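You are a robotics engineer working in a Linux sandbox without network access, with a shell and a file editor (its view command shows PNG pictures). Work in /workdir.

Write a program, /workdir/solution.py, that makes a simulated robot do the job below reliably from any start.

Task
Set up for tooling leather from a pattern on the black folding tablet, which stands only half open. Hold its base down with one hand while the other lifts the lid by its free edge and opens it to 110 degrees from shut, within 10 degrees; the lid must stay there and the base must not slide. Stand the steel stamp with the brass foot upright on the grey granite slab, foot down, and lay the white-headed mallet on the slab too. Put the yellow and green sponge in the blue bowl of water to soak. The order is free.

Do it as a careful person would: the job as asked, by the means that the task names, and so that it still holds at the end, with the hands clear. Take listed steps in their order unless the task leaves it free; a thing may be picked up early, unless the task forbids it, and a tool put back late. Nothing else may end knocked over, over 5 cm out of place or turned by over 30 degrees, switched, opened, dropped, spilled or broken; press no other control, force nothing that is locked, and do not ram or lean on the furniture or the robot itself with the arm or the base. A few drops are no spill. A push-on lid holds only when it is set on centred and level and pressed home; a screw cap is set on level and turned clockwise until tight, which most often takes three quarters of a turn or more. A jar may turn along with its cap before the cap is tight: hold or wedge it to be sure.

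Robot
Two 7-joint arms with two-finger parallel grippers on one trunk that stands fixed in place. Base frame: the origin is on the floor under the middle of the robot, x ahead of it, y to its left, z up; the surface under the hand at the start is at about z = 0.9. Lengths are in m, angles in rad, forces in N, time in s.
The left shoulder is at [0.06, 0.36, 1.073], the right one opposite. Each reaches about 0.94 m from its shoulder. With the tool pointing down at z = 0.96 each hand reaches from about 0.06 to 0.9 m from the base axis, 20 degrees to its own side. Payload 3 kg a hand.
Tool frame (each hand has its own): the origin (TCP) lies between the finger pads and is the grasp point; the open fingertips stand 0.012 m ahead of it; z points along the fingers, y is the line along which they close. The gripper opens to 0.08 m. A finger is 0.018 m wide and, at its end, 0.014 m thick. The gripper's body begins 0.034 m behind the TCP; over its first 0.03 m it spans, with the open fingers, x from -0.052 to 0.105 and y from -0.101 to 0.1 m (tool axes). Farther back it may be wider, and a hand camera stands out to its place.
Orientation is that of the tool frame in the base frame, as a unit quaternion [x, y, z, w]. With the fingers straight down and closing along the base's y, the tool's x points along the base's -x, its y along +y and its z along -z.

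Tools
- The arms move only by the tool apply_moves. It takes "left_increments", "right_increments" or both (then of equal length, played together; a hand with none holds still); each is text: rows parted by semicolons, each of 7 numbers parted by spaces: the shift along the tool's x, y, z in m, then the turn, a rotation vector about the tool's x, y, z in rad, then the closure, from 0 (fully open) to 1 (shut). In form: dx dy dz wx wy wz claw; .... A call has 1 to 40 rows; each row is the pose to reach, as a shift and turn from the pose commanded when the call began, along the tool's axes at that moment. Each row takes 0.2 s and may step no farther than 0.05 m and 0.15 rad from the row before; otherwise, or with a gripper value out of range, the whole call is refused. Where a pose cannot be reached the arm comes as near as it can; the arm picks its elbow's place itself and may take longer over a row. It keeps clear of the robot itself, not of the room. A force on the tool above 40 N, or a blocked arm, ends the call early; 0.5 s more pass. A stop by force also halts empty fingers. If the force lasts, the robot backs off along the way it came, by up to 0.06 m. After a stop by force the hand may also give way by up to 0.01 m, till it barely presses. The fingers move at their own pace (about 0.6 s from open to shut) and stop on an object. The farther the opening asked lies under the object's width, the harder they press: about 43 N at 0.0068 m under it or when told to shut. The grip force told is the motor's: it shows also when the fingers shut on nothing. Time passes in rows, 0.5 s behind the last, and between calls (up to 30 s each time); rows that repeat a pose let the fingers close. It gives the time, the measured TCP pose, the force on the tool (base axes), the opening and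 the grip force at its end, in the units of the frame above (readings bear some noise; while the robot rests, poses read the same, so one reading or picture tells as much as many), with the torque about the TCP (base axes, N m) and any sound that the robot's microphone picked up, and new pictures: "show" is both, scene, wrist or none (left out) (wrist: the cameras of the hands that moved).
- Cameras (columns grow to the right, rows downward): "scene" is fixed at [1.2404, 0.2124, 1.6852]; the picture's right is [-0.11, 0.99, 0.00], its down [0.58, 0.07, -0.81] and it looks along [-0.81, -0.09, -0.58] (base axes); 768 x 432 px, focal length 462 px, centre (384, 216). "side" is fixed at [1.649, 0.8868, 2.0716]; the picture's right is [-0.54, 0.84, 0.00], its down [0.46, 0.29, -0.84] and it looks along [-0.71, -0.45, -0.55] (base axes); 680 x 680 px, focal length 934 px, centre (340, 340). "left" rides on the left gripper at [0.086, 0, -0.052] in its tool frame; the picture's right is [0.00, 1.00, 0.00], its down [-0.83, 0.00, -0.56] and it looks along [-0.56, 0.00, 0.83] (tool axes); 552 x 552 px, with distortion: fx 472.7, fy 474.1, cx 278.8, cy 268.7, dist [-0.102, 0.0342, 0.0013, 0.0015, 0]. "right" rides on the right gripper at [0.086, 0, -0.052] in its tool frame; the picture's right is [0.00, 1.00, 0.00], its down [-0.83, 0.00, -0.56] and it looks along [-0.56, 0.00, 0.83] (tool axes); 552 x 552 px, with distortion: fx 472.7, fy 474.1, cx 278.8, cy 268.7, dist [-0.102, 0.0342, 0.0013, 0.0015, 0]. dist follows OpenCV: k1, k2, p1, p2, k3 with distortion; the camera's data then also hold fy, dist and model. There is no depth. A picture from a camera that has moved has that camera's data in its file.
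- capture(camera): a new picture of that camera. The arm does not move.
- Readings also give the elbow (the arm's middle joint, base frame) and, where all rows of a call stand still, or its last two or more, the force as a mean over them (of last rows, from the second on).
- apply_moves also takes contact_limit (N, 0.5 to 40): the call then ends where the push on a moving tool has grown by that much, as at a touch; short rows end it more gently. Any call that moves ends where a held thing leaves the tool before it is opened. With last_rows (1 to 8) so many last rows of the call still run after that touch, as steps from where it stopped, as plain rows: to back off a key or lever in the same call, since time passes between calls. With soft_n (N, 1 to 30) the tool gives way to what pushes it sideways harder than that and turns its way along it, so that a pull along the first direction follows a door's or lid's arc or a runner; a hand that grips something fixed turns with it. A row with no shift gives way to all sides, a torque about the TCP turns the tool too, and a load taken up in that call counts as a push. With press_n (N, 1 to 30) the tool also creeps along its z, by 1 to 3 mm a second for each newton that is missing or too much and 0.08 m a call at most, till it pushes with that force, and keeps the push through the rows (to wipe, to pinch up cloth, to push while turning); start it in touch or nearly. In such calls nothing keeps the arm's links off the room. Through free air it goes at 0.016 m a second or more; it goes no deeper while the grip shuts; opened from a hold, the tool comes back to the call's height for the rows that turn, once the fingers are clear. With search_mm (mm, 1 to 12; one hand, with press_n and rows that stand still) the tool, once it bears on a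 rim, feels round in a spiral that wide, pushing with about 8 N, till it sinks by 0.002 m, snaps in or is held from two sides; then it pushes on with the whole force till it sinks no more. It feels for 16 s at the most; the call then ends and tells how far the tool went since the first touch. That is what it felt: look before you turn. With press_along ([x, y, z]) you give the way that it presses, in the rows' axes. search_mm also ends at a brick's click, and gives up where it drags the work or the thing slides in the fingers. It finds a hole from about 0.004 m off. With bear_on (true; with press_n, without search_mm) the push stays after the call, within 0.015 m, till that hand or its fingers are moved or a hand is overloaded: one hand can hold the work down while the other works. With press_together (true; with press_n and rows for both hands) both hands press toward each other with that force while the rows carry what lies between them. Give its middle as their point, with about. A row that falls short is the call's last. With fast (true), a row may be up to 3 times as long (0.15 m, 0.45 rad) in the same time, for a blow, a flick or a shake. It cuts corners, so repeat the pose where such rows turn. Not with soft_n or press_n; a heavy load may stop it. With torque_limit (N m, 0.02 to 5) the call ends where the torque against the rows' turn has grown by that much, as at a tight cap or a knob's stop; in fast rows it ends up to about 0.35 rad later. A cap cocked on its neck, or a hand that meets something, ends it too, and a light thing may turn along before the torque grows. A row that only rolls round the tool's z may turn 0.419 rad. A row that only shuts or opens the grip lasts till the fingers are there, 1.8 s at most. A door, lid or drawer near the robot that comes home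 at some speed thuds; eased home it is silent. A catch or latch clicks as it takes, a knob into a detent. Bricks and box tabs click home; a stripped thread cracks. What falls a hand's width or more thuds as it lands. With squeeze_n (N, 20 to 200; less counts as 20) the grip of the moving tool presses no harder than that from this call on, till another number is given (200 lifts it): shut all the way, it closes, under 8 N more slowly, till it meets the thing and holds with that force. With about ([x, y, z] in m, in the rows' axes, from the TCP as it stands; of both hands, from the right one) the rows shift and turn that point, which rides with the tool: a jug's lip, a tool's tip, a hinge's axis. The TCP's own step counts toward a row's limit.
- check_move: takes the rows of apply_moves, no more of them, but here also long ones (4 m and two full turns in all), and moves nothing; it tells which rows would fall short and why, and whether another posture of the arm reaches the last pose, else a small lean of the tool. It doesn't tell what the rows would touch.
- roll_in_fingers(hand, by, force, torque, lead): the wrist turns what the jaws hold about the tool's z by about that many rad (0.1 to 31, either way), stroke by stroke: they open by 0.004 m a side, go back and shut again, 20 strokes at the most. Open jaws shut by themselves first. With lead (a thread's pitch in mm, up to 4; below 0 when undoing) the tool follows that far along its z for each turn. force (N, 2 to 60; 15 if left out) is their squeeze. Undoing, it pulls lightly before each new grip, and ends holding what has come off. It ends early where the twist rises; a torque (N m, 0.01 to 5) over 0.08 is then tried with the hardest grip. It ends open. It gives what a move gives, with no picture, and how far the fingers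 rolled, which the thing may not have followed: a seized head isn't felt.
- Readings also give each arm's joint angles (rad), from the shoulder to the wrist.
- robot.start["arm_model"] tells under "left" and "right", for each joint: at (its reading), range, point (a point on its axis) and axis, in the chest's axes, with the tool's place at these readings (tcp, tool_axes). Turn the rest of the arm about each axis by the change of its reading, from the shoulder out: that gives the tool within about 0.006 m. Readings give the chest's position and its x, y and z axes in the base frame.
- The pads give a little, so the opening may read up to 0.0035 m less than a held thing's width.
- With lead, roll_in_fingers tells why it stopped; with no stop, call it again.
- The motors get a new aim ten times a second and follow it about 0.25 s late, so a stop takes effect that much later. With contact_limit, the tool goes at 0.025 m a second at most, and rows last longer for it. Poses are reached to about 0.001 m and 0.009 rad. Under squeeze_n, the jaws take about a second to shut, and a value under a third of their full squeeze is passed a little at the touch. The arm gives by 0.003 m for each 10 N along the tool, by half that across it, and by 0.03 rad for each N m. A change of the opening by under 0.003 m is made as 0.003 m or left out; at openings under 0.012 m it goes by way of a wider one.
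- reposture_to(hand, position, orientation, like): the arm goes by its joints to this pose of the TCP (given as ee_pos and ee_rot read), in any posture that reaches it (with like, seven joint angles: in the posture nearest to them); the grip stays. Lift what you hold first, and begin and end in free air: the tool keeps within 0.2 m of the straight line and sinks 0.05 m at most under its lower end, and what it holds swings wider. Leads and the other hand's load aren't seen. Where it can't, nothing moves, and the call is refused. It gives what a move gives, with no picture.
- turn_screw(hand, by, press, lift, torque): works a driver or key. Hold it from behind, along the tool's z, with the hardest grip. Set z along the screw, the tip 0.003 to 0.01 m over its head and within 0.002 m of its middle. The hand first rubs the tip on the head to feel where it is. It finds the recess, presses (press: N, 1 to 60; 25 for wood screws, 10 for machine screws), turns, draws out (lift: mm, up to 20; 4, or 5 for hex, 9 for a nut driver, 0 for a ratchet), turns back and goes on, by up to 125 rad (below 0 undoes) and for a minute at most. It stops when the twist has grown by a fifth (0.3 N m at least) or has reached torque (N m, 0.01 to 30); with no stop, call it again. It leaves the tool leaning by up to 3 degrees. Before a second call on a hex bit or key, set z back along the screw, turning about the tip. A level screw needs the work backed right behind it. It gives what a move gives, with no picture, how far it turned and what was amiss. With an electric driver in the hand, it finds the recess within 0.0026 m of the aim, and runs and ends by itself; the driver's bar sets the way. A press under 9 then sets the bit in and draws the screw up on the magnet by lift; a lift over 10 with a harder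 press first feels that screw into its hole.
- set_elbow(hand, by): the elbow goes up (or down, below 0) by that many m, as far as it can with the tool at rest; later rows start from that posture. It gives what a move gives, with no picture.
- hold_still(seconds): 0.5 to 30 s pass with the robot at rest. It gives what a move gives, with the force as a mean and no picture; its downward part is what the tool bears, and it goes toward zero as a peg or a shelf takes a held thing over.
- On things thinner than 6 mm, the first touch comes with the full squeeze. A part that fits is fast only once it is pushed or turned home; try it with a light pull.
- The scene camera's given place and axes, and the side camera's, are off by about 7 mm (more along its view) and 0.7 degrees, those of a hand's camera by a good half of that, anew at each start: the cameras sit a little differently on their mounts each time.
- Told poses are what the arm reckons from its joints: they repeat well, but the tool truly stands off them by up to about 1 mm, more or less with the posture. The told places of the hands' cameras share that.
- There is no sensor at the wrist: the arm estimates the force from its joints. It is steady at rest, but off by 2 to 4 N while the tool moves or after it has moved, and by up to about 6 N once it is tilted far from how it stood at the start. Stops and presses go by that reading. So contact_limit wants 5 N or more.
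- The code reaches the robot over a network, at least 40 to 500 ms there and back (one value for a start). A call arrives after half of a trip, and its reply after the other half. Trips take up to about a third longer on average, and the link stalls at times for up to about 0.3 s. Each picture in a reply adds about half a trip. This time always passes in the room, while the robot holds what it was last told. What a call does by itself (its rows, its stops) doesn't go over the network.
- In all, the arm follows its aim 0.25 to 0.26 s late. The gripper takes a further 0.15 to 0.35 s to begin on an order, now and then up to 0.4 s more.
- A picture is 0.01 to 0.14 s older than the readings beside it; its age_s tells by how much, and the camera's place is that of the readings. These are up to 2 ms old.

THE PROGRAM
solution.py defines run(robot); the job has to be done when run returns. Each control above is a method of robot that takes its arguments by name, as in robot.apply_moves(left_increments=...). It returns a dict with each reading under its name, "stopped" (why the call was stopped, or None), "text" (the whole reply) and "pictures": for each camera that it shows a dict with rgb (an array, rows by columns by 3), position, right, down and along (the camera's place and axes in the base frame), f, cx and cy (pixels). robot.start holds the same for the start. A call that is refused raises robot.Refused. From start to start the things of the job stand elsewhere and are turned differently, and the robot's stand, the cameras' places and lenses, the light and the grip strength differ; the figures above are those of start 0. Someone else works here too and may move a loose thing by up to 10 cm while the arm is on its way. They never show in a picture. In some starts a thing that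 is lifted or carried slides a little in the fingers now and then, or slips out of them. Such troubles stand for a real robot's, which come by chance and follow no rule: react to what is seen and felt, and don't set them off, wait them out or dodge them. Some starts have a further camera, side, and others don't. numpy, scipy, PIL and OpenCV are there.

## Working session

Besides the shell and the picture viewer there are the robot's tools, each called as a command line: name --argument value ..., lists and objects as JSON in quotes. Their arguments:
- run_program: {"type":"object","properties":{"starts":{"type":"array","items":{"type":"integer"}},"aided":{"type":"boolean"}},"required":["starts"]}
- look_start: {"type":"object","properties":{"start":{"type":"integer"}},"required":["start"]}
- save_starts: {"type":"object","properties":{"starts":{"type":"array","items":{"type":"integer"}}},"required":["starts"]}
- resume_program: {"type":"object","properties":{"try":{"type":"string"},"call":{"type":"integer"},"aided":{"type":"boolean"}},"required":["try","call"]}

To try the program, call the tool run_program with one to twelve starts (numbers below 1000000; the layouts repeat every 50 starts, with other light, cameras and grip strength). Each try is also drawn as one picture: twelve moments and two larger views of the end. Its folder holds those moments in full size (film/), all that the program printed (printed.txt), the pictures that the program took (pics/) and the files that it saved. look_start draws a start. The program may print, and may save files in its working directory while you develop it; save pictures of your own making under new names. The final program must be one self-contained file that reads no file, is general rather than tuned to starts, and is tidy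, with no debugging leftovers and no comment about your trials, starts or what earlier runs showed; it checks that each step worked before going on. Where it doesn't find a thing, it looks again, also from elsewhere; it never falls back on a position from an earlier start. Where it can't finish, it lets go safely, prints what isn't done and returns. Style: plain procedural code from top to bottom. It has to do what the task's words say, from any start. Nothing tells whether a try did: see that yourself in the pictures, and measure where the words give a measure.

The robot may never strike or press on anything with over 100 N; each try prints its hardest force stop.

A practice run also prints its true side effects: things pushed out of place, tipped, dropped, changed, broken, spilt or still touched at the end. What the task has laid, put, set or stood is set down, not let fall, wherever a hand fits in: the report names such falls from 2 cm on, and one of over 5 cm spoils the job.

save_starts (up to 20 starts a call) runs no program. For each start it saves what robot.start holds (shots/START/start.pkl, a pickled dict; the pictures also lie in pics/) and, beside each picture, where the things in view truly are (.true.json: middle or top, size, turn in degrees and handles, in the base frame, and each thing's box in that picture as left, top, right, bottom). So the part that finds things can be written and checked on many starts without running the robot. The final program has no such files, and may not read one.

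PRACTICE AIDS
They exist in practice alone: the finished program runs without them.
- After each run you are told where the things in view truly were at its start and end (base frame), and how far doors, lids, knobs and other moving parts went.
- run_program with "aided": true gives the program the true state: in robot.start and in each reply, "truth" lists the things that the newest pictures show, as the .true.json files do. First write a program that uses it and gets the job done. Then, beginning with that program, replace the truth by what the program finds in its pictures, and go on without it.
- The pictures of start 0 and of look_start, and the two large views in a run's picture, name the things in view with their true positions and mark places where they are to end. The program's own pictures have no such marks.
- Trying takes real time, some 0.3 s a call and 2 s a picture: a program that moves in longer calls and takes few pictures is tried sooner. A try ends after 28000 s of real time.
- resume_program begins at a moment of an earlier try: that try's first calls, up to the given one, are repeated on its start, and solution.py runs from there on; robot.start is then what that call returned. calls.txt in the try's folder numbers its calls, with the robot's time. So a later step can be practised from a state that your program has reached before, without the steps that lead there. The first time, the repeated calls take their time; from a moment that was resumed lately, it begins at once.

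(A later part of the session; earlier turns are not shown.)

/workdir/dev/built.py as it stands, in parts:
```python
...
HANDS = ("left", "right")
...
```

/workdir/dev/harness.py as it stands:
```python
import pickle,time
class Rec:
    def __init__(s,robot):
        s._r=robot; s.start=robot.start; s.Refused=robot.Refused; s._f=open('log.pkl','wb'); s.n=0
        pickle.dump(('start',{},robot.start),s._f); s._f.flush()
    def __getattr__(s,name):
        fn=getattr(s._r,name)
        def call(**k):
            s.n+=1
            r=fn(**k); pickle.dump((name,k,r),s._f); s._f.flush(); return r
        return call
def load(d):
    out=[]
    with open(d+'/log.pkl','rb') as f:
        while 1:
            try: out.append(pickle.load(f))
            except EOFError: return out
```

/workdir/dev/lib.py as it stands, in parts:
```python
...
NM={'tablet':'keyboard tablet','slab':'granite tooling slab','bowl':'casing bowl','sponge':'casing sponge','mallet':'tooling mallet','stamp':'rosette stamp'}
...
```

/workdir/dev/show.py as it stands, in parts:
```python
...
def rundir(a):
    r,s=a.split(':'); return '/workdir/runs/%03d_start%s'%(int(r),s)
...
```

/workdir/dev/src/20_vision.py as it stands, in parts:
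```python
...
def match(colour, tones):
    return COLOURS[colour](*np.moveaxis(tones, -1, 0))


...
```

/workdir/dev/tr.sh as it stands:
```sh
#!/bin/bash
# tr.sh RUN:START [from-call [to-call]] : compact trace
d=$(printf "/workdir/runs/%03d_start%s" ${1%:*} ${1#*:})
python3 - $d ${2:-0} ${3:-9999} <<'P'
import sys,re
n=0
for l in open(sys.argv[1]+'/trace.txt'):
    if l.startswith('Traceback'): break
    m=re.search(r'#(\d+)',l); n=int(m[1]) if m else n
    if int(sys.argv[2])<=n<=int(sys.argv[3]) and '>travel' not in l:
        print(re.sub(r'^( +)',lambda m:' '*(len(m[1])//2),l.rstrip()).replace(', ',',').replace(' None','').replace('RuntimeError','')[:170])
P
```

run_program --starts '[2,5,7,8,14,15,1,11]' --aided true

```text
start 2: the program ran to its end; ended at 418 s after 221 calls; force stops 0; side effects: none; picture: runs/013_start2/film.png
truly, at the start (base frame, m): keyboard tablet middle [0.381, -0.13, 0.913], turned 106.0 degrees; tablet lid middle [0.42, -0.119, 1.02], turned to 59.8 degrees (shut 0.0, open 126.0); rosette stamp middle [0.493, 0.177, 0.949], turned -119.0 degrees; granite tooling slab top [0.655, 0.275, 0.94], turned -90.0 degrees; tooling mallet middle [0.645, -0.146, 0.919], turned -98.0 degrees; casing sponge middle [0.428, -0.402, 0.916]; casing bowl middle [0.412, 0.54, 0.929], turned -135.0 degrees; next key middle [0.418, -0.155, 0.913], slid to -0.0 (shut 0.0, open 0.002); play key middle [0.414, -0.139, 0.913], slid to -0.0 (shut 0.0, open 0.002); granite tooling slab middle [0.655, 0.275, 0.92], turned -90.0 degrees; mute key middle [0.423, -0.172, 0.913], slid to -0.0 (shut 0.0, open 0.002); back key middle [0.409, -0.122, 0.913], slid to -0.0 (shut 0.0, open 0.002); quiet key middle [0.428, -0.189,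 0.913], slid to -0.0 (shut 0.0, open 0.002); nine key middle [0.402, -0.158, 0.913], slid to -0.0 (shut 0.0, open 0.002); zero key middle [0.407, -0.174, 0.913], slid to -0.0 (shut 0.0, open 0.002); eight key middle [0.397, -0.141, 0.913], slid to -0.0 (shut 0.0, open 0.002)
truly, at the end (base frame, m): keyboard tablet middle [0.381, -0.13, 0.913], turned 106.0 degrees; tablet lid middle [0.513, -0.091, 1.029], turned to 109.9 degrees (shut 0.0, open 126.0); rosette stamp middle [0.588, 0.326, 0.989], turned -84.0 degrees; granite tooling slab top [0.655, 0.275, 0.94], turned -90.0 degrees; tooling mallet middle [0.712, 0.284, 0.959], turned -101.0 degrees; casing sponge middle [0.412, 0.541, 0.943]; casing bowl middle [0.412, 0.54, 0.929], turned -135.0 degrees; crystal stopper middle [0.782, -0.572, 1.107], turned -47.0 degrees
truly, parts that move: tablet lid turns from 0 (shut) to 126 (open) degrees: 59.8 at the start, 59.7 to 109.9 on the way, 109.9 at the end; next key slides from 0 (shut) to 2 (open) mm: -0 at the start, -0 to -0 on the way, -0 at the end; play key slides from 0 (shut) to 2 (open) mm: -0 at the start, -0 to -0 on the way, -0 at the end; mute key slides from 0 (shut) to 2 (open) mm: -0 at the start, -0 to -0 on the way, -0 at the end; back key slides from 0 (shut) to 2 (open) mm: -0 at the start, -0 to -0 on the way, -0 at the end; quiet key slides from 0 (shut) to 2 (open) mm: -0 at the start, -0 to -0 on the way, -0 at the end; nine key slides from 0 (shut) to 2 (open) mm: -0 at the start, -0 to -0 on the way, -0 at the end; zero key slides from 0 (shut) to 2 (open) mm: -0 at the start, -0 to -0 on the way, -0 at the end

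start 5: the program ran to its end; ended at 387 s after 188 calls; force stops 0; side effects: none; picture: runs/013_start5/film.png
truly, at the start (base frame, m): keyboard tablet middle [0.35, -0.1, 0.913], turned -90.0 degrees; tablet lid middle [0.309, -0.1, 1.02], turned to 59.8 degrees (shut 0.0, open 126.0); rosette stamp middle [0.474, 0.077, 0.949], turned -76.0 degrees; granite tooling slab top [0.605, 0.275, 0.94], turned -90.0 degrees; tooling mallet middle [0.57, -0.141, 0.919], turned -73.0 degrees; casing sponge middle [0.307, -0.347, 0.916]; casing bowl middle [0.361, 0.141, 0.929], turned 96.0 degrees; granite tooling slab middle [0.605, 0.275, 0.92], turned -90.0 degrees; lid middle [0.925, 0.195, 1.139], turned -80.0 degrees; glass cleaner trigger middle [0.874, 0.305, 1.08], turned to -0.0 degrees (shut 0.0, open 20.0); felt buffing block middle [0.575, 0.065, 0.916], turned -15.0 degrees; alt key middle [0.41, -0.171, 0.913], slid to -0.0 (shut 0.0, open 0.002); control key middle [0.41, -0.188, 0.913], slid to -0.0 (shut 0.0, open 0.002); function key middle [0.41, -0.205, 0.913], slid to -0.0 (shut 0.0, open 0.002); command key middle [0.41, -0.152, 0.913], slid to -0.0 (shut 0.0, open 0.002); z key middle [0.392, -0.171, 0.913], slid to -0.0 (shut 0.0, open 0.002)
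truly, at the end (base frame, m): keyboard tablet middle [0.35, -0.101, 0.913], turned -90.0 degrees; tablet lid middle [0.211, -0.102, 1.028], turned to 110.8 degrees (shut 0.0, open 126.0); rosette stamp middle [0.669, 0.275, 0.989], turned -71.0 degrees; granite tooling slab top [0.605, 0.275, 0.94], turned -90.0 degrees; tooling mallet middle [0.546, 0.276, 0.959], turned -80.0 degrees; casing sponge middle [0.362, 0.141, 0.941]; casing bowl middle [0.362, 0.141, 0.929], turned 96.0 degrees; crystal stopper middle [0.732, -0.572, 1.107], turned -47.0 degrees
truly, parts that move: tablet lid turns from 0 (shut) to 126 (open) degrees: 59.8 at the start, 59.6 to 110.8 on the way, 110.8 at the end; glass cleaner trigger turns from 0 (shut) to 20 (open) degrees: -0 at the start, -0 to -0 on the way, -0 at the end; alt key slides from 0 (shut) to 2 (open) mm: -0 at the start, -0 to -0 on the way, -0 at the end; control key slides from 0 (shut) to 2 (open) mm: -0 at the start, -0 to -0 on the way, -0 at the end; function key slides from 0 (shut) to 2 (open) mm: -0 at the start, -0 to -0 on the way, -0 at the end; command key slides from 0 (shut) to 2 (open) mm: -0 at the start, -0 to -0 on the way, -0 at the end; z key slides from 0 (shut) to 2 (open) mm: -0 at the start, -0 to -0 on the way, -0 at the end; space key slides from 0 (shut) to 2 (open) mm: -0 at the start, -0 to -0 on the way, -0 at the end

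start 7: the program ran to its end; ended at 818 s after 337 calls; force stops 2, the hardest at 40 N; side effects: stamp rose tipped; picture: runs/013_start7/film.png
truly, at the start (base frame, m): keyboard tablet middle [0.35, -0.1, 0.913], turned -90.0 degrees; tablet lid middle [0.309, -0.1, 1.02], turned to 59.8 degrees (shut 0.0, open 126.0); rosette stamp middle [0.277, 0.173, 0.949], turned 117.0 degrees; granite tooling slab top [0.605, 0.275, 0.94], turned -90.0 degrees; tooling mallet middle [0.614, -0.171, 0.919], turned -110.0 degrees; casing sponge middle [0.349, -0.311, 0.916]; casing bowl middle [0.407, 0.434, 0.929], turned -169.0 degrees; granite tooling slab middle [0.605, 0.275, 0.92], turned -90.0 degrees; glass cleaner trigger middle [0.874, 0.305, 1.08], turned to -0.0 degrees (shut 0.0, open 20.0); felt buffing block middle [0.575, 0.065, 0.916], turned -15.0 degrees; lid middle [0.925, 0.195, 1.139], turned -80.0 degrees
truly, at the end (base frame, m): keyboard tablet middle [0.35, -0.1, 0.913], turned -90.0 degrees; tablet lid middle [0.212, -0.101, 1.029], turned to 110.5 degrees (shut 0.0, open 126.0); rosette stamp middle [0.815, 0.243, 0.913], turned -18.0 degrees; granite tooling slab top [0.605, 0.275, 0.94], turned -90.0 degrees; tooling mallet middle [0.564, 0.279, 0.959], turned -90.0 degrees; casing sponge middle [0.408, 0.433, 0.944]; casing bowl middle [0.407, 0.434, 0.929], turned -169.0 degrees; crystal stopper middle [0.732, -0.572, 1.107], turned -47.0 degrees
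truly, parts that move: tablet lid turns from 0 (shut) to 126 (open) degrees: 59.8 at the start, 59.7 to 110.5 on the way, 110.5 at the end; glass cleaner trigger turns from 0 (shut) to 20 (open) degrees: -0 at the start, -0 to -0 on the way, -0 at the end; space key slides from 0 (shut) to 2 (open) mm: -0 at the start, -0 to -0 on the way, -0 at the end; command key slides from 0 (shut) to 2 (open) mm: -0 at the start, -0 to -0 on the way, -0 at the end; alt key slides from 0 (shut) to 2 (open) mm: -0 at the start, -0 to -0 on the way, -0 at the end; control key slides from 0 (shut) to 2 (open) mm: -0 at the start, -0 to -0 on the way, -0 at the end; option key slides from 0 (shut) to 2 (open) mm: -0 at the start, -0 to -0 on the way, -0 at the end; v key slides from 0 (shut) to 2 (open) mm: -0 at the start, -0 to -0 on the way, -0 at the end
the stamp slipped from the fingers
there is no clear way for the sponge
there is no clear way for the sponge
the left hand did not arrive: stopped in row 18 (left hand): the force on the tool passed its limit at 40 N (the readings are from after the stop); the commanded pose is now the measured one
the left hand did not arrive: stopped in row 18 (left hand): the force on the tool passed its limit at 40 N (the readings are from after the stop); the commanded pose is now the measured one
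the left hand did not arrive: it fell short
row 1 steps farther than a row can; nothing moved
the left hand did not arrive: it fell short
row 1 steps farther than a row can; nothing moved
the left hand did not arrive: it fell short
row 1 steps farther than a row can; nothing moved
Not done: the stamp does not stand on the slab
Not done: the sponge is not in the bowl

start 8: the program ran to its end; ended at 399 s after 216 calls; force stops 0; side effects: none; picture: runs/013_start8/film.png
truly, at the start (base frame, m): keyboard tablet middle [0.35, -0.1, 0.913], turned -90.0 degrees; tablet lid middle [0.309, -0.1, 1.02], turned to 59.8 degrees (shut 0.0, open 126.0); rosette stamp middle [0.323, 0.193, 0.949], turned 48.0 degrees; granite tooling slab top [0.605, 0.275, 0.94], turned -90.0 degrees; tooling mallet middle [0.632, -0.179, 0.919], turned 67.0 degrees; casing sponge middle [0.438, -0.609, 0.916]; casing bowl middle [0.348, 0.488, 0.929], turned -99.0 degrees; control key middle [0.41, -0.188, 0.913], slid to -0.0 (shut 0.0, open 0.002); function key middle [0.41, -0.205, 0.913], slid to -0.0 (shut 0.0, open 0.002); alt key middle [0.41, -0.171, 0.913], slid to -0.0 (shut 0.0, open 0.002); command key middle [0.41, -0.152, 0.913], slid to -0.0 (shut 0.0, open 0.002); shift key middle [0.392, -0.197, 0.913], slid to -0.0 (shut 0.0, open 0.002); z key middle [0.392, -0.171, 0.913], slid to -0.0 (shut 0.0, open 0.002); x key middle [0.392, -0.154, 0.913], slid to -0.0 (shut 0.0, open 0.002); c key middle [0.392, -0.136, 0.913], slid to -0.0 (shut 0.0, open 0.002); space key middle [0.41, -0.099, 0.913], slid to -0.0 (shut 0.0, open 0.002)
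truly, at the end (base frame, m): keyboard tablet middle [0.35, -0.101, 0.913], turned -90.0 degrees; tablet lid middle [0.212, -0.102, 1.029], turned to 110.2 degrees (shut 0.0, open 126.0); rosette stamp middle [0.538, 0.173, 0.989], turned 55.0 degrees; granite tooling slab top [0.605, 0.275, 0.94], turned -90.0 degrees; tooling mallet middle [0.642, 0.271, 0.959], turned 100.0 degrees; casing sponge middle [0.347, 0.488, 0.944]; casing bowl middle [0.348, 0.488, 0.929], turned -99.0 degrees; crystal stopper middle [0.732, -0.572, 1.107], turned -47.0 degrees
truly, parts that move: tablet lid turns from 0 (shut) to 126 (open) degrees: 59.8 at the start, 59.7 to 110.2 on the way, 110.2 at the end; control key slides from 0 (shut) to 2 (open) mm: -0 at the start, -0 to -0 on the way, -0 at the end; function key slides from 0 (shut) to 2 (open) mm: -0 at the start, -0 to -0 on the way, -0 at the end; alt key slides from 0 (shut) to 2 (open) mm: -0 at the start, -0 to -0 on the way, -0 at the end; command key slides from 0 (shut) to 2 (open) mm: -0 at the start, -0 to -0 on the way, -0 at the end; shift key slides from 0 (shut) to 2 (open) mm: -0 at the start, -0 to -0 on the way, -0 at the end; z key slides from 0 (shut) to 2 (open) mm: -0 at the start, -0 to -0 on the way, -0 at the end; x key slides from 0 (shut) to 2 (open) mm: -0 at the start, -0 to -0 on the way, -0 at the end

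start 14: the program ran to its end; ended at 479 s after 249 calls; force stops 0; side effects: none; picture: runs/013_start14/film.png
truly, at the start (base frame, m): keyboard tablet middle [0.4, -0.1, 0.913], turned -90.0 degrees; tablet lid middle [0.359, -0.1, 1.02], turned to 59.8 degrees (shut 0.0, open 126.0); rosette stamp middle [0.354, 0.223, 0.949], turned 52.0 degrees; granite tooling slab top [0.655, 0.275, 0.94], turned -90.0 degrees; tooling mallet middle [0.666, -0.2, 0.919], turned 0.0 degrees; casing sponge middle [0.407, -0.615, 0.916]; casing bowl middle [0.381, 0.382, 0.929], turned -102.0 degrees; caps key middle [0.424, -0.201, 0.913], slid to -0.0 (shut 0.0, open 0.002); tab key middle [0.406, -0.203, 0.913], slid to -0.0 (shut 0.0, open 0.002); shift key middle [0.442, -0.197, 0.913], slid to -0.0 (shut 0.0, open 0.002); function key middle [0.46, -0.205, 0.913], slid to -0.0 (shut 0.0, open 0.002); one key middle [0.387, -0.205, 0.913], slid to -0.0 (shut 0.0, open 0.002)
truly, at the end (base frame, m): keyboard tablet middle [0.401, -0.1, 0.913], turned -90.0 degrees; tablet lid middle [0.262, -0.101, 1.029], turned to 110.4 degrees (shut 0.0, open 126.0); rosette stamp middle [0.589, 0.175, 0.989], turned 56.0 degrees; granite tooling slab top [0.655, 0.275, 0.94], turned -90.0 degrees; tooling mallet middle [0.692, 0.271, 0.959], turned 100.0 degrees; casing sponge middle [0.381, 0.382, 0.942]; casing bowl middle [0.381, 0.382, 0.929], turned -102.0 degrees; crystal stopper middle [0.782, -0.572, 1.107], turned -47.0 degrees
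truly, parts that move: tablet lid turns from 0 (shut) to 126 (open) degrees: 59.8 at the start, 59.7 to 110.4 on the way, 110.4 at the end; caps key slides from 0 (shut) to 2 (open) mm: -0 at the start, -0 to -0 on the way, -0 at the end; tab key slides from 0 (shut) to 2 (open) mm: -0 at the start, -0 to -0 on the way, -0 at the end; shift key slides from 0 (shut) to 2 (open) mm: -0 at the start, -0 to -0 on the way, -0 at the end; function key slides from 0 (shut) to 2 (open) mm: -0 at the start, -0 to -0 on the way, -0 at the end; one key slides from 0 (shut) to 2 (open) mm: -0 at the start, -0 to -0 on the way, -0 at the end; space key slides from 0 (shut) to 2 (open) mm: -0 at the start, -0 to -0 on the way, -0 at the end; command key slides from 0 (shut) to 2 (open) mm: -0 at the start, -0 to -0 on the way, -0 at the end
the right hand did not arrive: stopped in row 4 (right hand): the held thing left the tool; the commanded pose is now the measured one

start 15: the program ran to its end; ended at 632 s after 297 calls; force stops 0; side effects: none; picture: runs/013_start15/film.png
truly, at the start (base frame, m): keyboard tablet middle [0.5, -0.174, 0.913], turned 33.0 degrees; tablet lid middle [0.522, -0.208, 1.02], turned to 59.8 degrees (shut 0.0, open 126.0); rosette stamp middle [0.382, 0.345, 0.949], turned 171.0 degrees; granite tooling slab top [0.755, 0.275, 0.94], turned -90.0 degrees; tooling mallet middle [0.736, -0.189, 0.919], turned 89.0 degrees; casing sponge middle [0.604, -0.475, 0.916]; casing bowl middle [0.494, 0.174, 0.929], turned -49.0 degrees; four key middle [0.552, -0.155, 0.913], slid to -0.0 (shut 0.0, open 0.002); t key middle [0.51, -0.161, 0.913], slid to -0.0 (shut 0.0, open 0.002); three key middle [0.566, -0.146,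 0.913], slid to -0.0 (shut 0.0, open 0.002); two key middle [0.581, -0.137, 0.913], slid to -0.0 (shut 0.0, open 0.002); enter key middle [0.404, -0.208, 0.913], slid to -0.0 (shut 0.0, open 0.002); d key middle [0.525, -0.13, 0.913], slid to -0.0 (shut 0.0, open 0.002); q key middle [0.568, -0.123, 0.913], slid to -0.0 (shut 0.0, open 0.002); one key middle [0.595, -0.127, 0.913], slid to -0.0 (shut 0.0, open 0.002); s key middle [0.539, -0.12, 0.913], slid to -0.0 (shut 0.0, open 0.002)
truly, at the end (base frame, m): keyboard tablet middle [0.498, -0.171, 0.913], turned 32.0 degrees; tablet lid middle [0.571, -0.287, 1.029], turned to 110.1 degrees (shut 0.0, open 126.0); rosette stamp middle [0.687, 0.376, 0.989], turned -176.0 degrees; granite tooling slab top [0.755, 0.275, 0.94], turned -90.0 degrees; tooling mallet middle [0.769, 0.274, 0.959], turned -110.0 degrees; casing sponge middle [0.494, 0.174, 0.942]; casing bowl middle [0.494, 0.174, 0.929], turned -49.0 degrees
truly, parts that move: tablet lid turns from 0 (shut) to 126 (open) degrees: 59.8 at the start, 59.6 to 110.1 on the way, 110.1 at the end; four key slides from 0 (shut) to 2 (open) mm: -0 at the start, -0 to -0 on the way, -0 at the end; t key slides from 0 (shut) to 2 (open) mm: -0 at the start, -0 to -0 on the way, -0 at the end; three key slides from 0 (shut) to 2 (open) mm: -0 at the start, -0 to -0 on the way, -0 at the end; two key slides from 0 (shut) to 2 (open) mm: -0 at the start, -0 to -0 on the way, -0 at the end; enter key slides from 0 (shut) to 2 (open) mm: -0 at the start, -0 to -0 on the way, -0 at the end; d key slides from 0 (shut) to 2 (open) mm: -0 at the start, -0 to -0 on the way, -0 at the end; q key slides from 0 (shut) to 2 (open) mm: -0 at the start, -0 to -0 on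 the way, -0 at the end
the left hand did not arrive: it fell short
the tablet is no longer where it was
the tablet is no longer where it was
the tablet is no longer where it was
the tablet is no longer where it was
the tablet is no longer where it was
Not done: the tablet is not open to 110 degrees

start 1: the program ran to its end; ended at 435 s after 219 calls; force stops 0; side effects: none; picture: runs/013_start1/film.png
truly, at the start (base frame, m): keyboard tablet middle [0.351, -0.121, 0.913], turned 95.0 degrees; tablet lid middle [0.392, -0.117, 1.02], turned to 59.8 degrees (shut 0.0, open 126.0); rosette stamp middle [0.256, 0.197, 0.949], turned 163.0 degrees; granite tooling slab top [0.605, 0.225, 0.94], turned -90.0 degrees; tooling mallet middle [0.563, -0.247, 0.919], turned -86.0 degrees; casing sponge middle [0.278, -0.442, 0.916]; casing bowl middle [0.314, 0.315, 0.929], turned -104.0 degrees; mute key middle [0.384, -0.17, 0.913], slid to -0.0 (shut 0.0, open 0.002); quiet key middle [0.386, -0.188, 0.913], slid to -0.0 (shut 0.0, open 0.002); next key middle [0.383, -0.153, 0.913], slid to -0.0 (shut 0.0, open 0.002); loud key middle [0.387, -0.205, 0.913], slid to -0.0 (shut 0.0, open 0.002); play key middle [0.381, -0.136, 0.913], slid to -0.0 (shut 0.0, open 0.002); lock key middle [0.389, -0.223, 0.913], slid to -0.0 (shut 0.0, open 0.002)
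truly, at the end (base frame, m): keyboard tablet middle [0.352, -0.121, 0.913], turned 95.0 degrees; tablet lid middle [0.489, -0.109, 1.029], turned to 109.9 degrees (shut 0.0, open 126.0); rosette stamp middle [0.67, 0.324, 0.989], turned -168.0 degrees; granite tooling slab top [0.605, 0.225, 0.94], turned -90.0 degrees; tooling mallet middle [0.547, 0.226, 0.959], turned -80.0 degrees; casing sponge middle [0.314, 0.315, 0.944]; casing bowl middle [0.314, 0.315, 0.929], turned -104.0 degrees; crystal stopper middle [0.732, -0.622, 1.107], turned -47.0 degrees
truly, parts that move: tablet lid turns from 0 (shut) to 126 (open) degrees: 59.8 at the start, 59.7 to 109.9 on the way, 109.9 at the end; mute key slides from 0 (shut) to 2 (open) mm: -0 at the start, -0 to -0 on the way, -0 at the end; quiet key slides from 0 (shut) to 2 (open) mm: -0 at the start, -0 to -0 on the way, -0 at the end; next key slides from 0 (shut) to 2 (open) mm: -0 at the start, -0 to -0 on the way, -0 at the end; loud key slides from 0 (shut) to 2 (open) mm: -0 at the start, -0 to -0 on the way, -0 at the end; play key slides from 0 (shut) to 2 (open) mm: -0 at the start, -0 to -0 on the way, -0 at the end; lock key slides from 0 (shut) to 2 (open) mm: -0 at the start, -0 to -0 on the way, -0 at the end; eight key slides from 0 (shut) to 2 (open) mm: -0 at the start, -0 to -0 on the way, -0 at the end
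the sponge is no longer where it was
Not done: the sponge is not in the bowl

start 11: the program ran to its end; ended at 453 s after 215 calls; force stops 0; side effects: none; picture: runs/013_start11/film.png
truly, at the start (base frame, m): keyboard tablet middle [0.4, -0.15, 0.913], turned -90.0 degrees; tablet lid middle [0.359, -0.15, 1.02], turned to 59.8 degrees (shut 0.0, open 126.0); rosette stamp middle [0.391, 0.1, 0.949], turned 51.0 degrees; granite tooling slab top [0.655, 0.225, 0.94], turned -90.0 degrees; tooling mallet middle [0.681, -0.258, 0.919], turned -103.0 degrees; casing sponge middle [0.454, -0.528, 0.916]; casing bowl middle [0.457, 0.431, 0.929], turned 81.0 degrees; alt key middle [0.46, -0.221, 0.913], slid to -0.0 (shut 0.0, open 0.002); control key middle [0.46, -0.238, 0.913], slid to -0.0 (shut 0.0, open 0.002); command key middle [0.46, -0.202, 0.913], slid to -0.0 (shut 0.0, open 0.002); function key middle [0.46, -0.255, 0.913], slid to -0.0 (shut 0.0, open 0.002); z key middle [0.442, -0.221, 0.913], slid to -0.0 (shut 0.0, open 0.002); shift key middle [0.442, -0.247, 0.913], slid to -0.0 (shut 0.0, open 0.002); x key middle [0.442, -0.204, 0.913], slid to -0.0 (shut 0.0, open 0.002); c key middle [0.442, -0.186, 0.913], slid to -0.0 (shut 0.0, open 0.002); a key middle [0.424, -0.229, 0.913], slid to -0.0 (shut 0.0, open 0.002)
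truly, at the end (base frame, m): keyboard tablet middle [0.401, -0.151, 0.913], turned -90.0 degrees; tablet lid middle [0.263, -0.151, 1.029], turned to 110.4 degrees (shut 0.0, open 126.0); rosette stamp middle [0.717, 0.226, 0.989], turned 115.0 degrees; granite tooling slab top [0.655, 0.225, 0.94], turned -90.0 degrees; tooling mallet middle [0.596, 0.226, 0.959], turned -80.0 degrees; casing sponge middle [0.457, 0.431, 0.942]; casing bowl middle [0.457, 0.431, 0.929], turned 81.0 degrees
truly, parts that move: tablet lid turns from 0 (shut) to 126 (open) degrees: 59.8 at the start, 59.7 to 110.4 on the way, 110.4 at the end; alt key slides from 0 (shut) to 2 (open) mm: -0 at the start, -0 to -0 on the way, -0 at the end; control key slides from 0 (shut) to 2 (open) mm: -0 at the start, -0 to -0 on the way, -0 at the end; command key slides from 0 (shut) to 2 (open) mm: -0 at the start, -0 to -0 on the way, -0 at the end; function key slides from 0 (shut) to 2 (open) mm: -0 at the start, -0 to -0 on the way, -0 at the end; z key slides from 0 (shut) to 2 (open) mm: -0 at the start, -0 to -0 on the way, -0 at the end; shift key slides from 0 (shut) to 2 (open) mm: -0 at the start, -0 to -0 on the way, -0 at the end; x key slides from 0 (shut) to 2 (open) mm: -0 at the start, -0 to -0 on the way, -0 at the end
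```

```bash
cd /workdir/dev
grep -h "rss MB" ../runs/013*/trace.txt | tr '\n' ' '; ./tr.sh 13:7 58 135 | grep -v "seen_in_hand\|^ *<refine" | cut -c1-150
```

```text
rss MB 474 cpu 36.901720475 rss MB 473 cpu 35.401515732 rss MB 465 cpu 36.90607228 rss MB 465 cpu 47.789934051 rss MB 465 cpu 31.392332549 rss MB 465 cpu 29.369626855 rss MB 473 cpu 80.233588006 rss MB 464 cpu 31.94613098    <follow #58 r [0.5638,0.2148,1.0238] F[-0.5,0.6,-2.1] w0.0496 g0.0
    <set_opening #59 0.0000 r [0.5636,0.2148,1.0236] F[-0.4,0.6,-2.1] w0.0 g21.2
    <set_opening #61 0.0496 r [0.5636,0.2148,1.0236] F[-0.4,0.5,-2.0] w0.0496 g0.1
   <close_on #61 False
>get_clear #63 t=130.0
  <follow #65 r [0.3803,-0.5221,1.3004] F[-0.9,0.8,-1.5] w0.0496 g0.1
<choose_transfer #65 [1.0476,left,P[0.0,-0.0,0.073][-164.7,59.5,17.3],False]
>transfer #65 t=139.6  stamp [left,P[0.0,-0.0,0.073][-164.7,59.5,17.3],False]
 >pick #65 t=139.6  left stamp P[0.0,-0.0,0.073][-164.7,59.5,17.3]
   <follow #68 l [0.2875,0.1587,1.0509] F[0.1,-0.5,0.3] w0.06 g0.1
  <follow #71 l [0.2841,0.1679,1.0119] F[-0.4,-0.4,2.3] w0.06 g0.1
  <follow #74 l [0.2782,0.1722,0.9731] F[-1.0,-0.2,-0.3] w0.06 g0.0
   <set_opening #75 0.0148 l [0.2781,0.1719,0.9732] F[-1.3,-0.5,-0.4] w0.0148 g21.6
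  <close_on #76 True
 <follow #79 l [0.2774,0.1725,0.9983] F[0.5,-0.1,-2.3] w0.0148 g21.3
 >look_in_hand #79 t=170.2
 >carry #81 t=171.7  [A(60,4,4),A(60,)] 0.0350
  !follow ('the left hand did not arrive: stopped in row 14 (left hand): the held thing left the tool; the commanded pose is now the measured one')
 !carry ('the stamp slipped from the fingers')
!transfer ('the stamp slipped from the fingers')
>get_clear #83 t=182.1
  <follow #85 l [0.3801,0.5195,1.3011] F[0.6,-1.3,-1.3] w0.0 g19.4
>find_again #86 t=195.3  stamp left
  <follow #87 l [0.5496,0.2902,1.2499] F[1.3,-1.0,-1.0] w0.08 g0.0
  <follow #90 l [0.5948,0.1791,1.2494] F[-0.6,0.3,-0.8] w0.08 g0.1
  <follow #94 l [0.6227,0.3851,1.2501] F[-0.8,0.9,0.0] w0.08 g0.1
 <search #96 <stamp 0.72 P[0.7908,0.197,0.917][-48.9,85.9,44.5]>  cpu 2.1
>get_clear #96 t=214.7
  <follow #97 l [0.3802,0.5206,1.3002] F[0.7,-0.5,-0.6] w0.08 g0.2
<choose_transfer #98 [9.0018,left,P[-0.004,0.0,0.0696][121.1,-0.0,133.2],False]  cpu 2.1
<choose_transfer #98 [2.2769,right,P[-0.0,0.0,0.013][-176.1,-0.0,-37.4],False]
>transfer #98 t=222.5  sponge [right,P[-0.0,0.0,0.013][-176.1,-0.0,-37.4],False]
 >pick #98 t=222.5  right sponge P[-0.0,0.0,0.013][-176.1,-0.0,-37.4]
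   <follow #99 r [0.3779,-0.3264,1.0013] F[0.4,0.4,0.3] w0.0795 g0.1
  <follow #102 r [0.3633,-0.3191,0.9662] F[1.5,1.1,1.1] w0.0795 g0.0
  <follow #105 r [0.3478,-0.3114,0.9292] F[0.6,1.3,0.3] w0.0795 g0.0
   <set_opening #106 0.0441 r [0.3483,-0.3114,0.9294] F[0.4,1.5,2.9] w0.0441 g5.6
  <close_on #107 True
 <follow #110 r [0.3482,-0.312,0.9538] F[0.6,0.6,-1.8] w0.0438 g5.0
 >look_in_hand #110 t=245.4
 >carry #112 t=246.8  [A(12,4,4),A(12,)] 0.0750
 !carry ('there is no clear way for the sponge')
!transfer ('there is no clear way for the sponge')
>get_clear #112 t=246.8
 >put_aside #112 t=246.8
  >carry #112 t=246.8  [A(200,4,4),A(200,)] 0.0350
   <follow #113 r [0.3699,-0.3298,0.9685] F[0.7,2.2,0.1] w0.0438 g5.4
  <carry #113 P[0.37,-0.33,0.916][0.0,0.0,150.0]
  >set_down #113 t=250.3  P[0.37,-0.33,0.916][0.0,0.0,150.0]
   <follow #114 r [0.3708,-0.3299,0.9525] F[0.5,1.2,0.1] w0.0438 g4.8
   <feel_down #115 False r [0.3707,-0.3296,0.9311] F[0.0,-0.7,1.5] w0.0441 g5.1
   >let_go #115 t=254.9
    <set_opening #116 0.0742 r [0.3707,-0.3296,0.931] F[0.2,-0.8,0.0] w0.0742 g0.1
    <follow #117 r [0.3749,-0.3321,0.9396] F[-1.0,0.5,0.1] w0.0742 g0.0
    <set_opening #118 0.0800 r [0.3748,-0.332,0.9394] F[-1.0,0.5,0.1] w0.08 g0.0
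    <follow #119 r [0.3917,-0.3419,0.986] F[1.1,0.4,-0.9] w0.08 g0.0
     <set_opening #120 0.0449 r [0.3917,-0.3418,0.9858] F[1.1,0.4,-0.9] w0.0449 g0.1
     <set_opening #122 0.0800 r [0.3917,-0.3418,0.9858] F[1.1,0.3,-0.9] w0.08 g0.0
    <close_on #122 False
  <follow #123 r [0.3786,-0.5201,1.2999] F[-0.6,1.5,-0.6] w0.08 g0.1
>find_again #123 t=272.6  sponge right
  <follow #124 r [0.2496,-0.3413,1.2497] F[0.8,0.5,-1.2] w0.08 g0.0
  <follow #127 r [0.301,-0.2319,1.2499] F[1.1,-0.3,-0.4] w0.08 g0.1
  <follow #131 r [0.3199,-0.4387,1.2505] F[1.2,1.8,-0.2] w0.08 g0.1
 <sponge_soaks #133 False
 <search #133 <sponge 1.00 P[0.371,-0.3308,0.916][0.0,0.0,150.0]>
>get_clear #133 t=290.7
  <follow #134 r [0.3793,-0.5204,1.3004] F[1.1,0.1,-1.5] w0.08 g0.1
<choose_transfer #134 [8.9977,left,P[-0.004,0.0,0.0696][121.1,-0.0,133.2],False]
<choose_transfer #134 [1.6336,right,P[0.0,0.0,0.013][-0.0,156.0,0.0],False]
>transfer #134 t=296.5  sponge [right,P[0.0,0.0,0.013][-0.0,156.0,0.0],False]
 >pick #134 t=296.5  right sponge P[0.0,0.0,0.013][-0.0,156.0,0.0]
```

View /workdir/runs/013_start7/film.png

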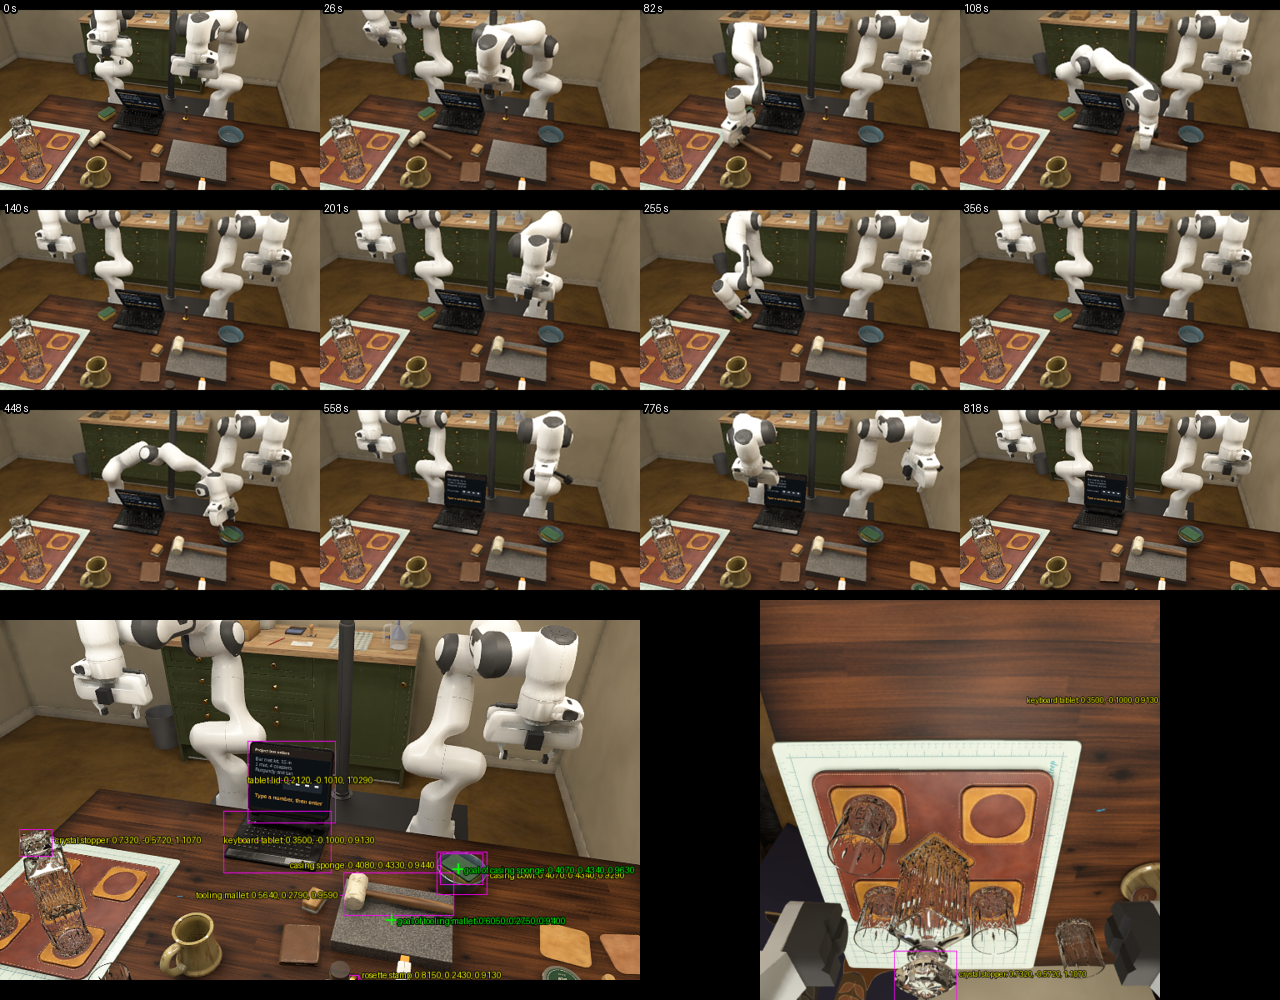

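```bash
cd /workdir/dev; cat > calls.py <<'P'
# calls.py RUN:START from to : raw calls, compact
from show import *
L=load(rundir(sys.argv[1]))
for n in range(int(sys.argv[2]),min(int(sys.argv[3])+1,len(L))):
    nm,k,r=L[n]
    if nm=='capture': print(n,'cap',k['camera'],[(t['name'][:14],t.get('centre'),t.get('tilt')) for t in r.get('truth',[]) if t['name'] in [NM[x] for x in sys.argv[4:]]]); continue
    hs=[h for h in HANDS if h+'_increments' in k or k.get('hand')==h]
    print(n,nm[:5],r['time'],{a:(b.count(';')+1 if 'incr' in a else b) for a,b in k.items() if a not in('position','orientation','like')},*['%s F%s w%s g%s q%s'%(r[h+'_ee_pos'],r[h+'_wrist_force'],r[h+'_gripper_width'],r[h+'_grip_force'],np.round(r[h+'_joint angles'],2).tolist()) for h in hs],(r['stopped'] or '')[:70])
P
python calls.py 13:7 81 84 stamp | cut -c1-260; grep -n "^ *!" ../runs/013_start7/trace.txt | cut -c1-100 | sed -n '6,30p'; ./tr.sh 13:14 30 60 | grep -v "seen_in_hand\|^ *<refine" | cut -c1-150 | sed -n 8,26p
```

```text
81 cap left [('rosette stamp', [0.277, 0.174, 0.974], 0)]
82 apply 178.3 {'left_increments': 15} [0.4196, 0.2089, 1.1037] F[0.2, 0.6, -3.8] w0.0148 g21.2 q[1.29, -0.57, -0.77, 2.35, -0.33, 1.42, -2.72] 
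83 apply 182.1 {'left_increments': 14} [0.6695, 0.2733, 1.102] F[-0.9, -0.5, 0.4] w0.0 g19.5 q[0.91, 0.53, -1.04, 1.5, 0.5, 1.6, -2.95] stopped in row 14 (left hand): the held thing left the tool; the comma
84 apply 186.0 {'left_increments': 15} [0.5247, 0.3974, 1.2003] F[-0.4, -0.2, -0.6] w0.0 g19.8 q[1.74, 0.55, -2.12, 1.95, 0.45, 1.63, -1.87] 
156:  !carry RuntimeError('there is no clear way for the sponge')
157:!transfer RuntimeError('there is no clear way for the sponge')
266:      !follow RuntimeError('the left hand did not arrive: stopped in row 18 (left hand): the for
267:    !travel RuntimeError('the left hand did not arrive: stopped in row 18 (left hand): the force
268:  !pick RuntimeError('the left hand did not arrive: stopped in row 18 (left hand): the force on 
269:!transfer RuntimeError('the left hand did not arrive: stopped in row 18 (left hand): the force o
289:      !follow RuntimeError('the left hand did not arrive: stopped in row 18 (left hand): the for
290:    !travel RuntimeError('the left hand did not arrive: stopped in row 18 (left hand): the force
291:  !pick RuntimeError('the left hand did not arrive: stopped in row 18 (left hand): the force on 
292:!transfer RuntimeError('the left hand did not arrive: stopped in row 18 (left hand): the force o
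312:      !follow RuntimeError('the left hand did not arrive: it fell short')
313:    !travel RuntimeError('the left hand did not arrive: it fell short')
314:  !pick RuntimeError('the left hand did not arrive: it fell short')
315:!transfer RuntimeError('the left hand did not arrive: it fell short')
318:    !follow Refused('row 1 steps farther than a row can; nothing moved')
319:  !travel Refused('row 1 steps farther than a row can; nothing moved')
320:!get_clear Refused('row 1 steps farther than a row can; nothing moved')
340:      !follow RuntimeError('the left hand did not arrive: it fell short')
341:    !travel RuntimeError('the left hand did not arrive: it fell short')
342:  !pick RuntimeError('the left hand did not arrive: it fell short')
343:!transfer RuntimeError('the left hand did not arrive: it fell short')
346:    !follow Refused('row 1 steps farther than a row can; nothing moved')
347:  !travel Refused('row 1 steps farther than a row can; nothing moved')
348:!get_clear Refused('row 1 steps farther than a row can; nothing moved')
368:      !follow RuntimeError('the left hand did not arrive: it fell short')
  <follow #31 l [0.38,0.52,1.2997] F[-1.3,1.3,-0.1] w0.08 g0.0
  <follow #33 r [0.38,-0.5201,1.2999] F[-1.2,1.3,-0.8] w0.08 g0.0
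<choose_transfer #33 [3.4118,right,P[0.0429,0.0,0.002][169.8,-1.6,-8.8],True]
>transfer #33 t=59.7  mallet [right,P[0.0429,0.0,0.002][169.8,-1.6,-8.8],True]
 >pick #33 t=59.7  right mallet P[0.0429,0.0,0.002][169.8,-1.6,-8.8]
   <follow #34 r [0.7186,-0.2132,1.0013] F[-1.1,0.6,-1.6] w0.05 g0.0
  <follow #37 r [0.7264,-0.2071,0.9635] F[-1.2,0.0,-1.2] w0.05 g0.0
  <follow #40 r [0.7331,-0.2,0.9251] F[-1.1,1.6,0.0] w0.05 g0.1
   <set_opening #41 0.0234 r [0.7332,-0.2001,0.9251] F[-0.1,1.0,-0.5] w0.0234 g39.7
  <close_on #42 True
 <follow #45 r [0.7339,-0.1991,0.9498] F[-0.9,0.5,-4.9] w0.0234 g39.2
 >look_in_hand #45 t=79.7
 >carry #47 t=80.8  [A(124,4,4),A(124,)] 0.0350
  <follow #49 r [0.639,-0.069,0.9596] F[-0.6,-0.5,-4.4] w0.0234 g38.9
 <carry #49 P[0.64,-0.03,0.925][2.4,2.4,-90.0]  cpu 2.9
 >look_in_hand #49 t=92.6
 >set_down #51 t=93.8  P[0.64,-0.03,0.925][2.4,2.4,-90.0]
  <follow #52 r [0.6394,-0.0697,0.9447] F[-0.6,1.3,-4.0] w0.0234 g38.9
  <feel_down #53 True r [0.6393,-0.0694,0.925] F[-0.1,0.6,-4.7] w0.0234 g39.2
```

```bash
cd /workdir; cat > solution.py <<'P'
import sys; sys.path.insert(0,'/workdir/dev')
from harness import load
def run(robot):
    L=load('/workdir/runs/013_start7'); K=[L[82][1],L[83][1]]; del L
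    r=robot.apply_moves(left_increments='0 0 0 0 0 0 1;0 0 0 0 0 0 1',squeeze_n=200); print(r['left_grip_force'])
    for k in K:
        r=robot.apply_moves(**k,show='wrist'); print(r['left_ee_pos'],r['left_gripper_width'],r['left_grip_force'],r['stopped'],[t['centre'] for t in r['truth'] if 'stamp' in t['name']])
P
cd dev; python calls.py 13:14 60 100 mallet | grep -B3 -A3 "held thing" | cut -c1-230
```

```text
(no output)
```

resume_program --try "013_start7" --call 81 --aided true

```text
start 7: the program ran to its end; ended at 182 s after 3 calls; force stops 0; side effects: stamp rose tipped; picture: runs/014_start7/film.png
truly, at the start (base frame, m): keyboard tablet middle [0.35, -0.1, 0.913], turned -90.0 degrees; tablet lid middle [0.309, -0.1, 1.02], turned to 59.8 degrees (shut 0.0, open 126.0); rosette stamp middle [0.277, 0.173, 0.949], turned 117.0 degrees; granite tooling slab top [0.605, 0.275, 0.94], turned -90.0 degrees; tooling mallet middle [0.614, -0.171, 0.919], turned -110.0 degrees; casing sponge middle [0.349, -0.311, 0.916]; casing bowl middle [0.407, 0.434, 0.929], turned -169.0 degrees; granite tooling slab middle [0.605, 0.275, 0.92], turned -90.0 degrees; glass cleaner trigger middle [0.874, 0.305, 1.08], turned to -0.0 degrees (shut 0.0, open 20.0); felt buffing block middle [0.575, 0.065, 0.916], turned -15.0 degrees; lid middle [0.925, 0.195, 1.139], turned -80.0 degrees
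truly, at the end (base frame, m): keyboard tablet middle [0.35, -0.1, 0.913], turned -90.0 degrees; tablet lid middle [0.309, -0.1, 1.02], turned to 59.8 degrees (shut 0.0, open 126.0); rosette stamp middle [0.773, 0.26, 0.913], turned -55.0 degrees; granite tooling slab top [0.605, 0.275, 0.94], turned -90.0 degrees; tooling mallet middle [0.564, 0.279, 0.959], turned -90.0 degrees; casing sponge middle [0.349, -0.311, 0.916]; casing bowl middle [0.407, 0.434, 0.929], turned -169.0 degrees; granite tooling slab middle [0.605, 0.275, 0.92], turned -90.0 degrees; lid middle [0.925, 0.195, 1.139], turned -80.0 degrees; glass cleaner middle [0.905, 0.305, 1.012], turned 0.0 degrees; wallet middle [0.715, 0.065, 0.909], turned 10.0 degrees; malt whisky bottle middle [0.925, 0.195, 1.021], turned -80.0 degrees; felt buffing block middle [0.575, 0.065, 0.916], turned -15.0 degrees; crystal stopper middle [0.732, -0.572, 1.107], turned -47.0 degrees; forward arrow key middle [0.41, 0.005, 0.913], slid to -0.0 (shut 0.0, open 0.002); leather balm tin lid middle [0.695, 0.655, 0.919], turned -90.0 degrees
truly, parts that move: tablet lid turns from 0 (shut) to 126 (open) degrees: 59.8 at the start, 59.8 to 59.8 on the way, 59.8 at the end; glass cleaner trigger turns from 0 (shut) to 20 (open) degrees: -0 at the start, -0 to -0 on the way, -0 at the end; space key slides from 0 (shut) to 2 (open) mm: -0 at the start, -0 to -0 on the way, -0 at the end; command key slides from 0 (shut) to 2 (open) mm: -0 at the start, -0 to -0 on the way, -0 at the end; alt key slides from 0 (shut) to 2 (open) mm: -0 at the start, -0 to -0 on the way, -0 at the end; control key slides from 0 (shut) to 2 (open) mm: -0 at the start, -0 to -0 on the way, -0 at the end; option key slides from 0 (shut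) to 2 (open) mm: -0 at the start, -0 to -0 on the way, -0 at the end; v key slides from 0 (shut) to 2 (open) mm: -0 at the start, -0 to -0 on the way, -0 at the end
22.2
[0.4199, 0.2083, 1.1034] 0.0148 21.6 None [[0.419, 0.209, 1.08]]
[0.6691, 0.2739, 1.1011] 0.0075 0.0 stopped in row 14 (left hand): the held thing left the tool; the commanded pose is now the measured one [[0.754, 0.291, 0.932]]
```

```bash
cd /workdir/dev
python - <<'P' | cut -c1-420
from show import *
for a in ('13:7','13:15'):
    L=load(rundir(a)); c=0
    for n,(nm,k,r) in enumerate(L):
        t=[l for l in r.get('text','').split('\n') if not re.match(r'(left_|right_|time|chest|taken)',l) and l.strip()]
        if t and n>0 and nm!='capture' and c<7: print(a,n,nm,t); c+=1
P
./tr.sh 13:15 150 215 | grep -v "seen_in_hand" | cut -c1-140 | grep -A14 ">open_lid" | head -50
```

```text
13:7 1 apply_moves ["left joints allow a turn about the tool's z of: [6.283, -2.443]", "right joints allow a turn about the tool's z of: [1.396, -4.363]"]
13:7 6 apply_moves ["left joints allow a turn about the tool's z of: [2.967, -3.665]", "right joints allow a turn about the tool's z of: [1.571, -4.189]"]
13:7 11 apply_moves ["left joints allow a turn about the tool's z of: [3.491, -2.269]", "right joints allow a turn about the tool's z of: [0.349, -5.411]"]
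13:7 16 apply_moves ["left joints allow a turn about the tool's z of: [4.014, -1.571]", "right joints allow a turn about the tool's z of: [2.443, -6.283]"]
13:7 21 apply_moves ["left joints allow a turn about the tool's z of: [6.283, -0.349]", "right joints allow a turn about the tool's z of: [3.665, -2.967]"]
13:7 26 apply_moves ["left joints allow a turn about the tool's z of: [4.538, -1.396]", "right joints allow a turn about the tool's z of: [2.967, -3.491]"]
13:7 31 apply_moves ["left joints allow a turn about the tool's z of: [5.061, -2.443]"]
13:15 1 apply_moves ["left joints allow a turn about the tool's z of: [6.283, -2.443]", "right joints allow a turn about the tool's z of: [1.571, -4.363]"]
13:15 6 apply_moves ["left joints allow a turn about the tool's z of: [2.967, -3.665]", "right joints allow a turn about the tool's z of: [1.571, -4.189]"]
13:15 11 apply_moves ["left joints allow a turn about the tool's z of: [3.491, -2.269]", "right joints allow a turn about the tool's z of: [0.524, -5.411]"]
13:15 16 apply_moves ["left joints allow a turn about the tool's z of: [4.014, -1.571]", "right joints allow a turn about the tool's z of: [2.443, -6.283]"]
13:15 21 apply_moves ["left joints allow a turn about the tool's z of: [6.283, -0.349]", "right joints allow a turn about the tool's z of: [3.665, -2.967]"]
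13:15 26 apply_moves ["left joints allow a turn about the tool's z of: [5.585, -1.396]", "right joints allow a turn about the tool's z of: [2.269, -3.491]"]
13:15 31 apply_moves ["left joints allow a turn about the tool's z of: [5.061, -2.443]"]
>open_lid #166 t=347.0  [right,P[0.222,0.0,0.0][-69.3,-69.3,69.3],P[0.089,-0.104,0.024][46.6,-173.9,-0.0]]
  <follow #168 l [0.5377,-0.0397,0.9935] F[-0.4,-0.8,-0.3] w0.0 g29.6
  <follow #169 r [0.6289,-0.3799,1.1606] F[-0.3,-0.3,1.3] w0.0499 g0.1
 <refine #173 <tablet 0.32 P[0.4962,-0.1676,0.9][0.0,0.0,122.1] L122.5>
!open_lid ('the tablet is no longer where it was')
>get_clear #173 t=364.2
  <follow #174 r [0.3808,-0.5203,1.3014] F[-0.5,1.1,1.2] w0.0499 g0.0
  <follow #176 l [0.3822,0.5205,1.3014] F[0.1,-1.0,-0.8] w0.0 g29.8
>find_again #176 t=376.9  tablet right
  <follow #177 r [0.3888,-0.2181,1.25] F[0.2,-1.3,0.2] w0.08 g0.0
  <follow #180 r [0.4022,-0.0985,1.2501] F[-2.1,-0.8,-0.6] w0.08 g0.1
  <follow #184 r [0.4832,-0.2898,1.2495] F[-1.1,-1.6,0.6] w0.08 g0.0
 <search #186 <tablet 0.82 P[0.4976,-0.1707,0.9][0.0,0.0,122.2] L120.4>
>get_clear #186 t=393.3
  <follow #187 r [0.3806,-0.5204,1.2996] F[-0.1,-1.0,-0.3] w0.08 g0.0
--
>open_lid #188 t=399.9  [right,P[0.222,0.04,0.0][-73.3,-62.6,62.6],P[0.089,-0.104,0.024][90.0,-155.9,-0.0]]
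  <follow #190 l [0.5392,-0.0402,0.9951] F[0.5,-1.5,0.4] w0.0 g29.6
  <follow #191 r [0.6,-0.3912,1.1639] F[-1.0,-1.9,-0.5] w0.0499 g0.0
 <refine #195 <tablet 0.46 P[0.4948,-0.168,0.9][0.0,0.0,122.3] L120.8>
!open_lid ('the tablet is no longer where it was')
>get_clear #195 t=415.8
  <follow #196 r [0.3793,-0.5204,1.2989] F[-1.5,-0.9,1.8] w0.0499 g0.1
  <follow #198 l [0.3796,0.5204,1.3005] F[0.1,-1.5,0.4] w0.0 g29.5
>find_again #198 t=427.2  tablet right
  <follow #199 r [0.3861,-0.2179,1.249] F[0.7,1.3,1.2] w0.08 g0.0
  <follow #202 r [0.4012,-0.099,1.2498] F[-1.3,-1.0,1.6] w0.08 g0.1
  <follow #206 r [0.4844,-0.2898,1.2502] F[-1.9,-0.1,0.0] w0.08 g0.1
 <search #208 <tablet 0.83 P[0.4975,-0.1706,0.9][0.0,0.0,122.1] L121.0>
>get_clear #208 t=443.7
  <follow #209 r [0.3803,-0.5204,1.2998] F[0.5,-0.8,0.8] w0.08 g0.0
--
>open_lid #209 t=449.1  [right,P[0.222,0.04,0.0][-64.8,-75.9,75.9],P[0.089,-0.104,0.024][90.0,-155.9,-0.0]]
  <follow #211 l [0.5404,-0.0395,0.9946] F[-0.6,-0.7,0.3] w0.0 g29.6
  <follow #212 r [0.5855,-0.4036,1.1614] F[-1.5,-1.3,0.1] w0.0499 g0.0
```

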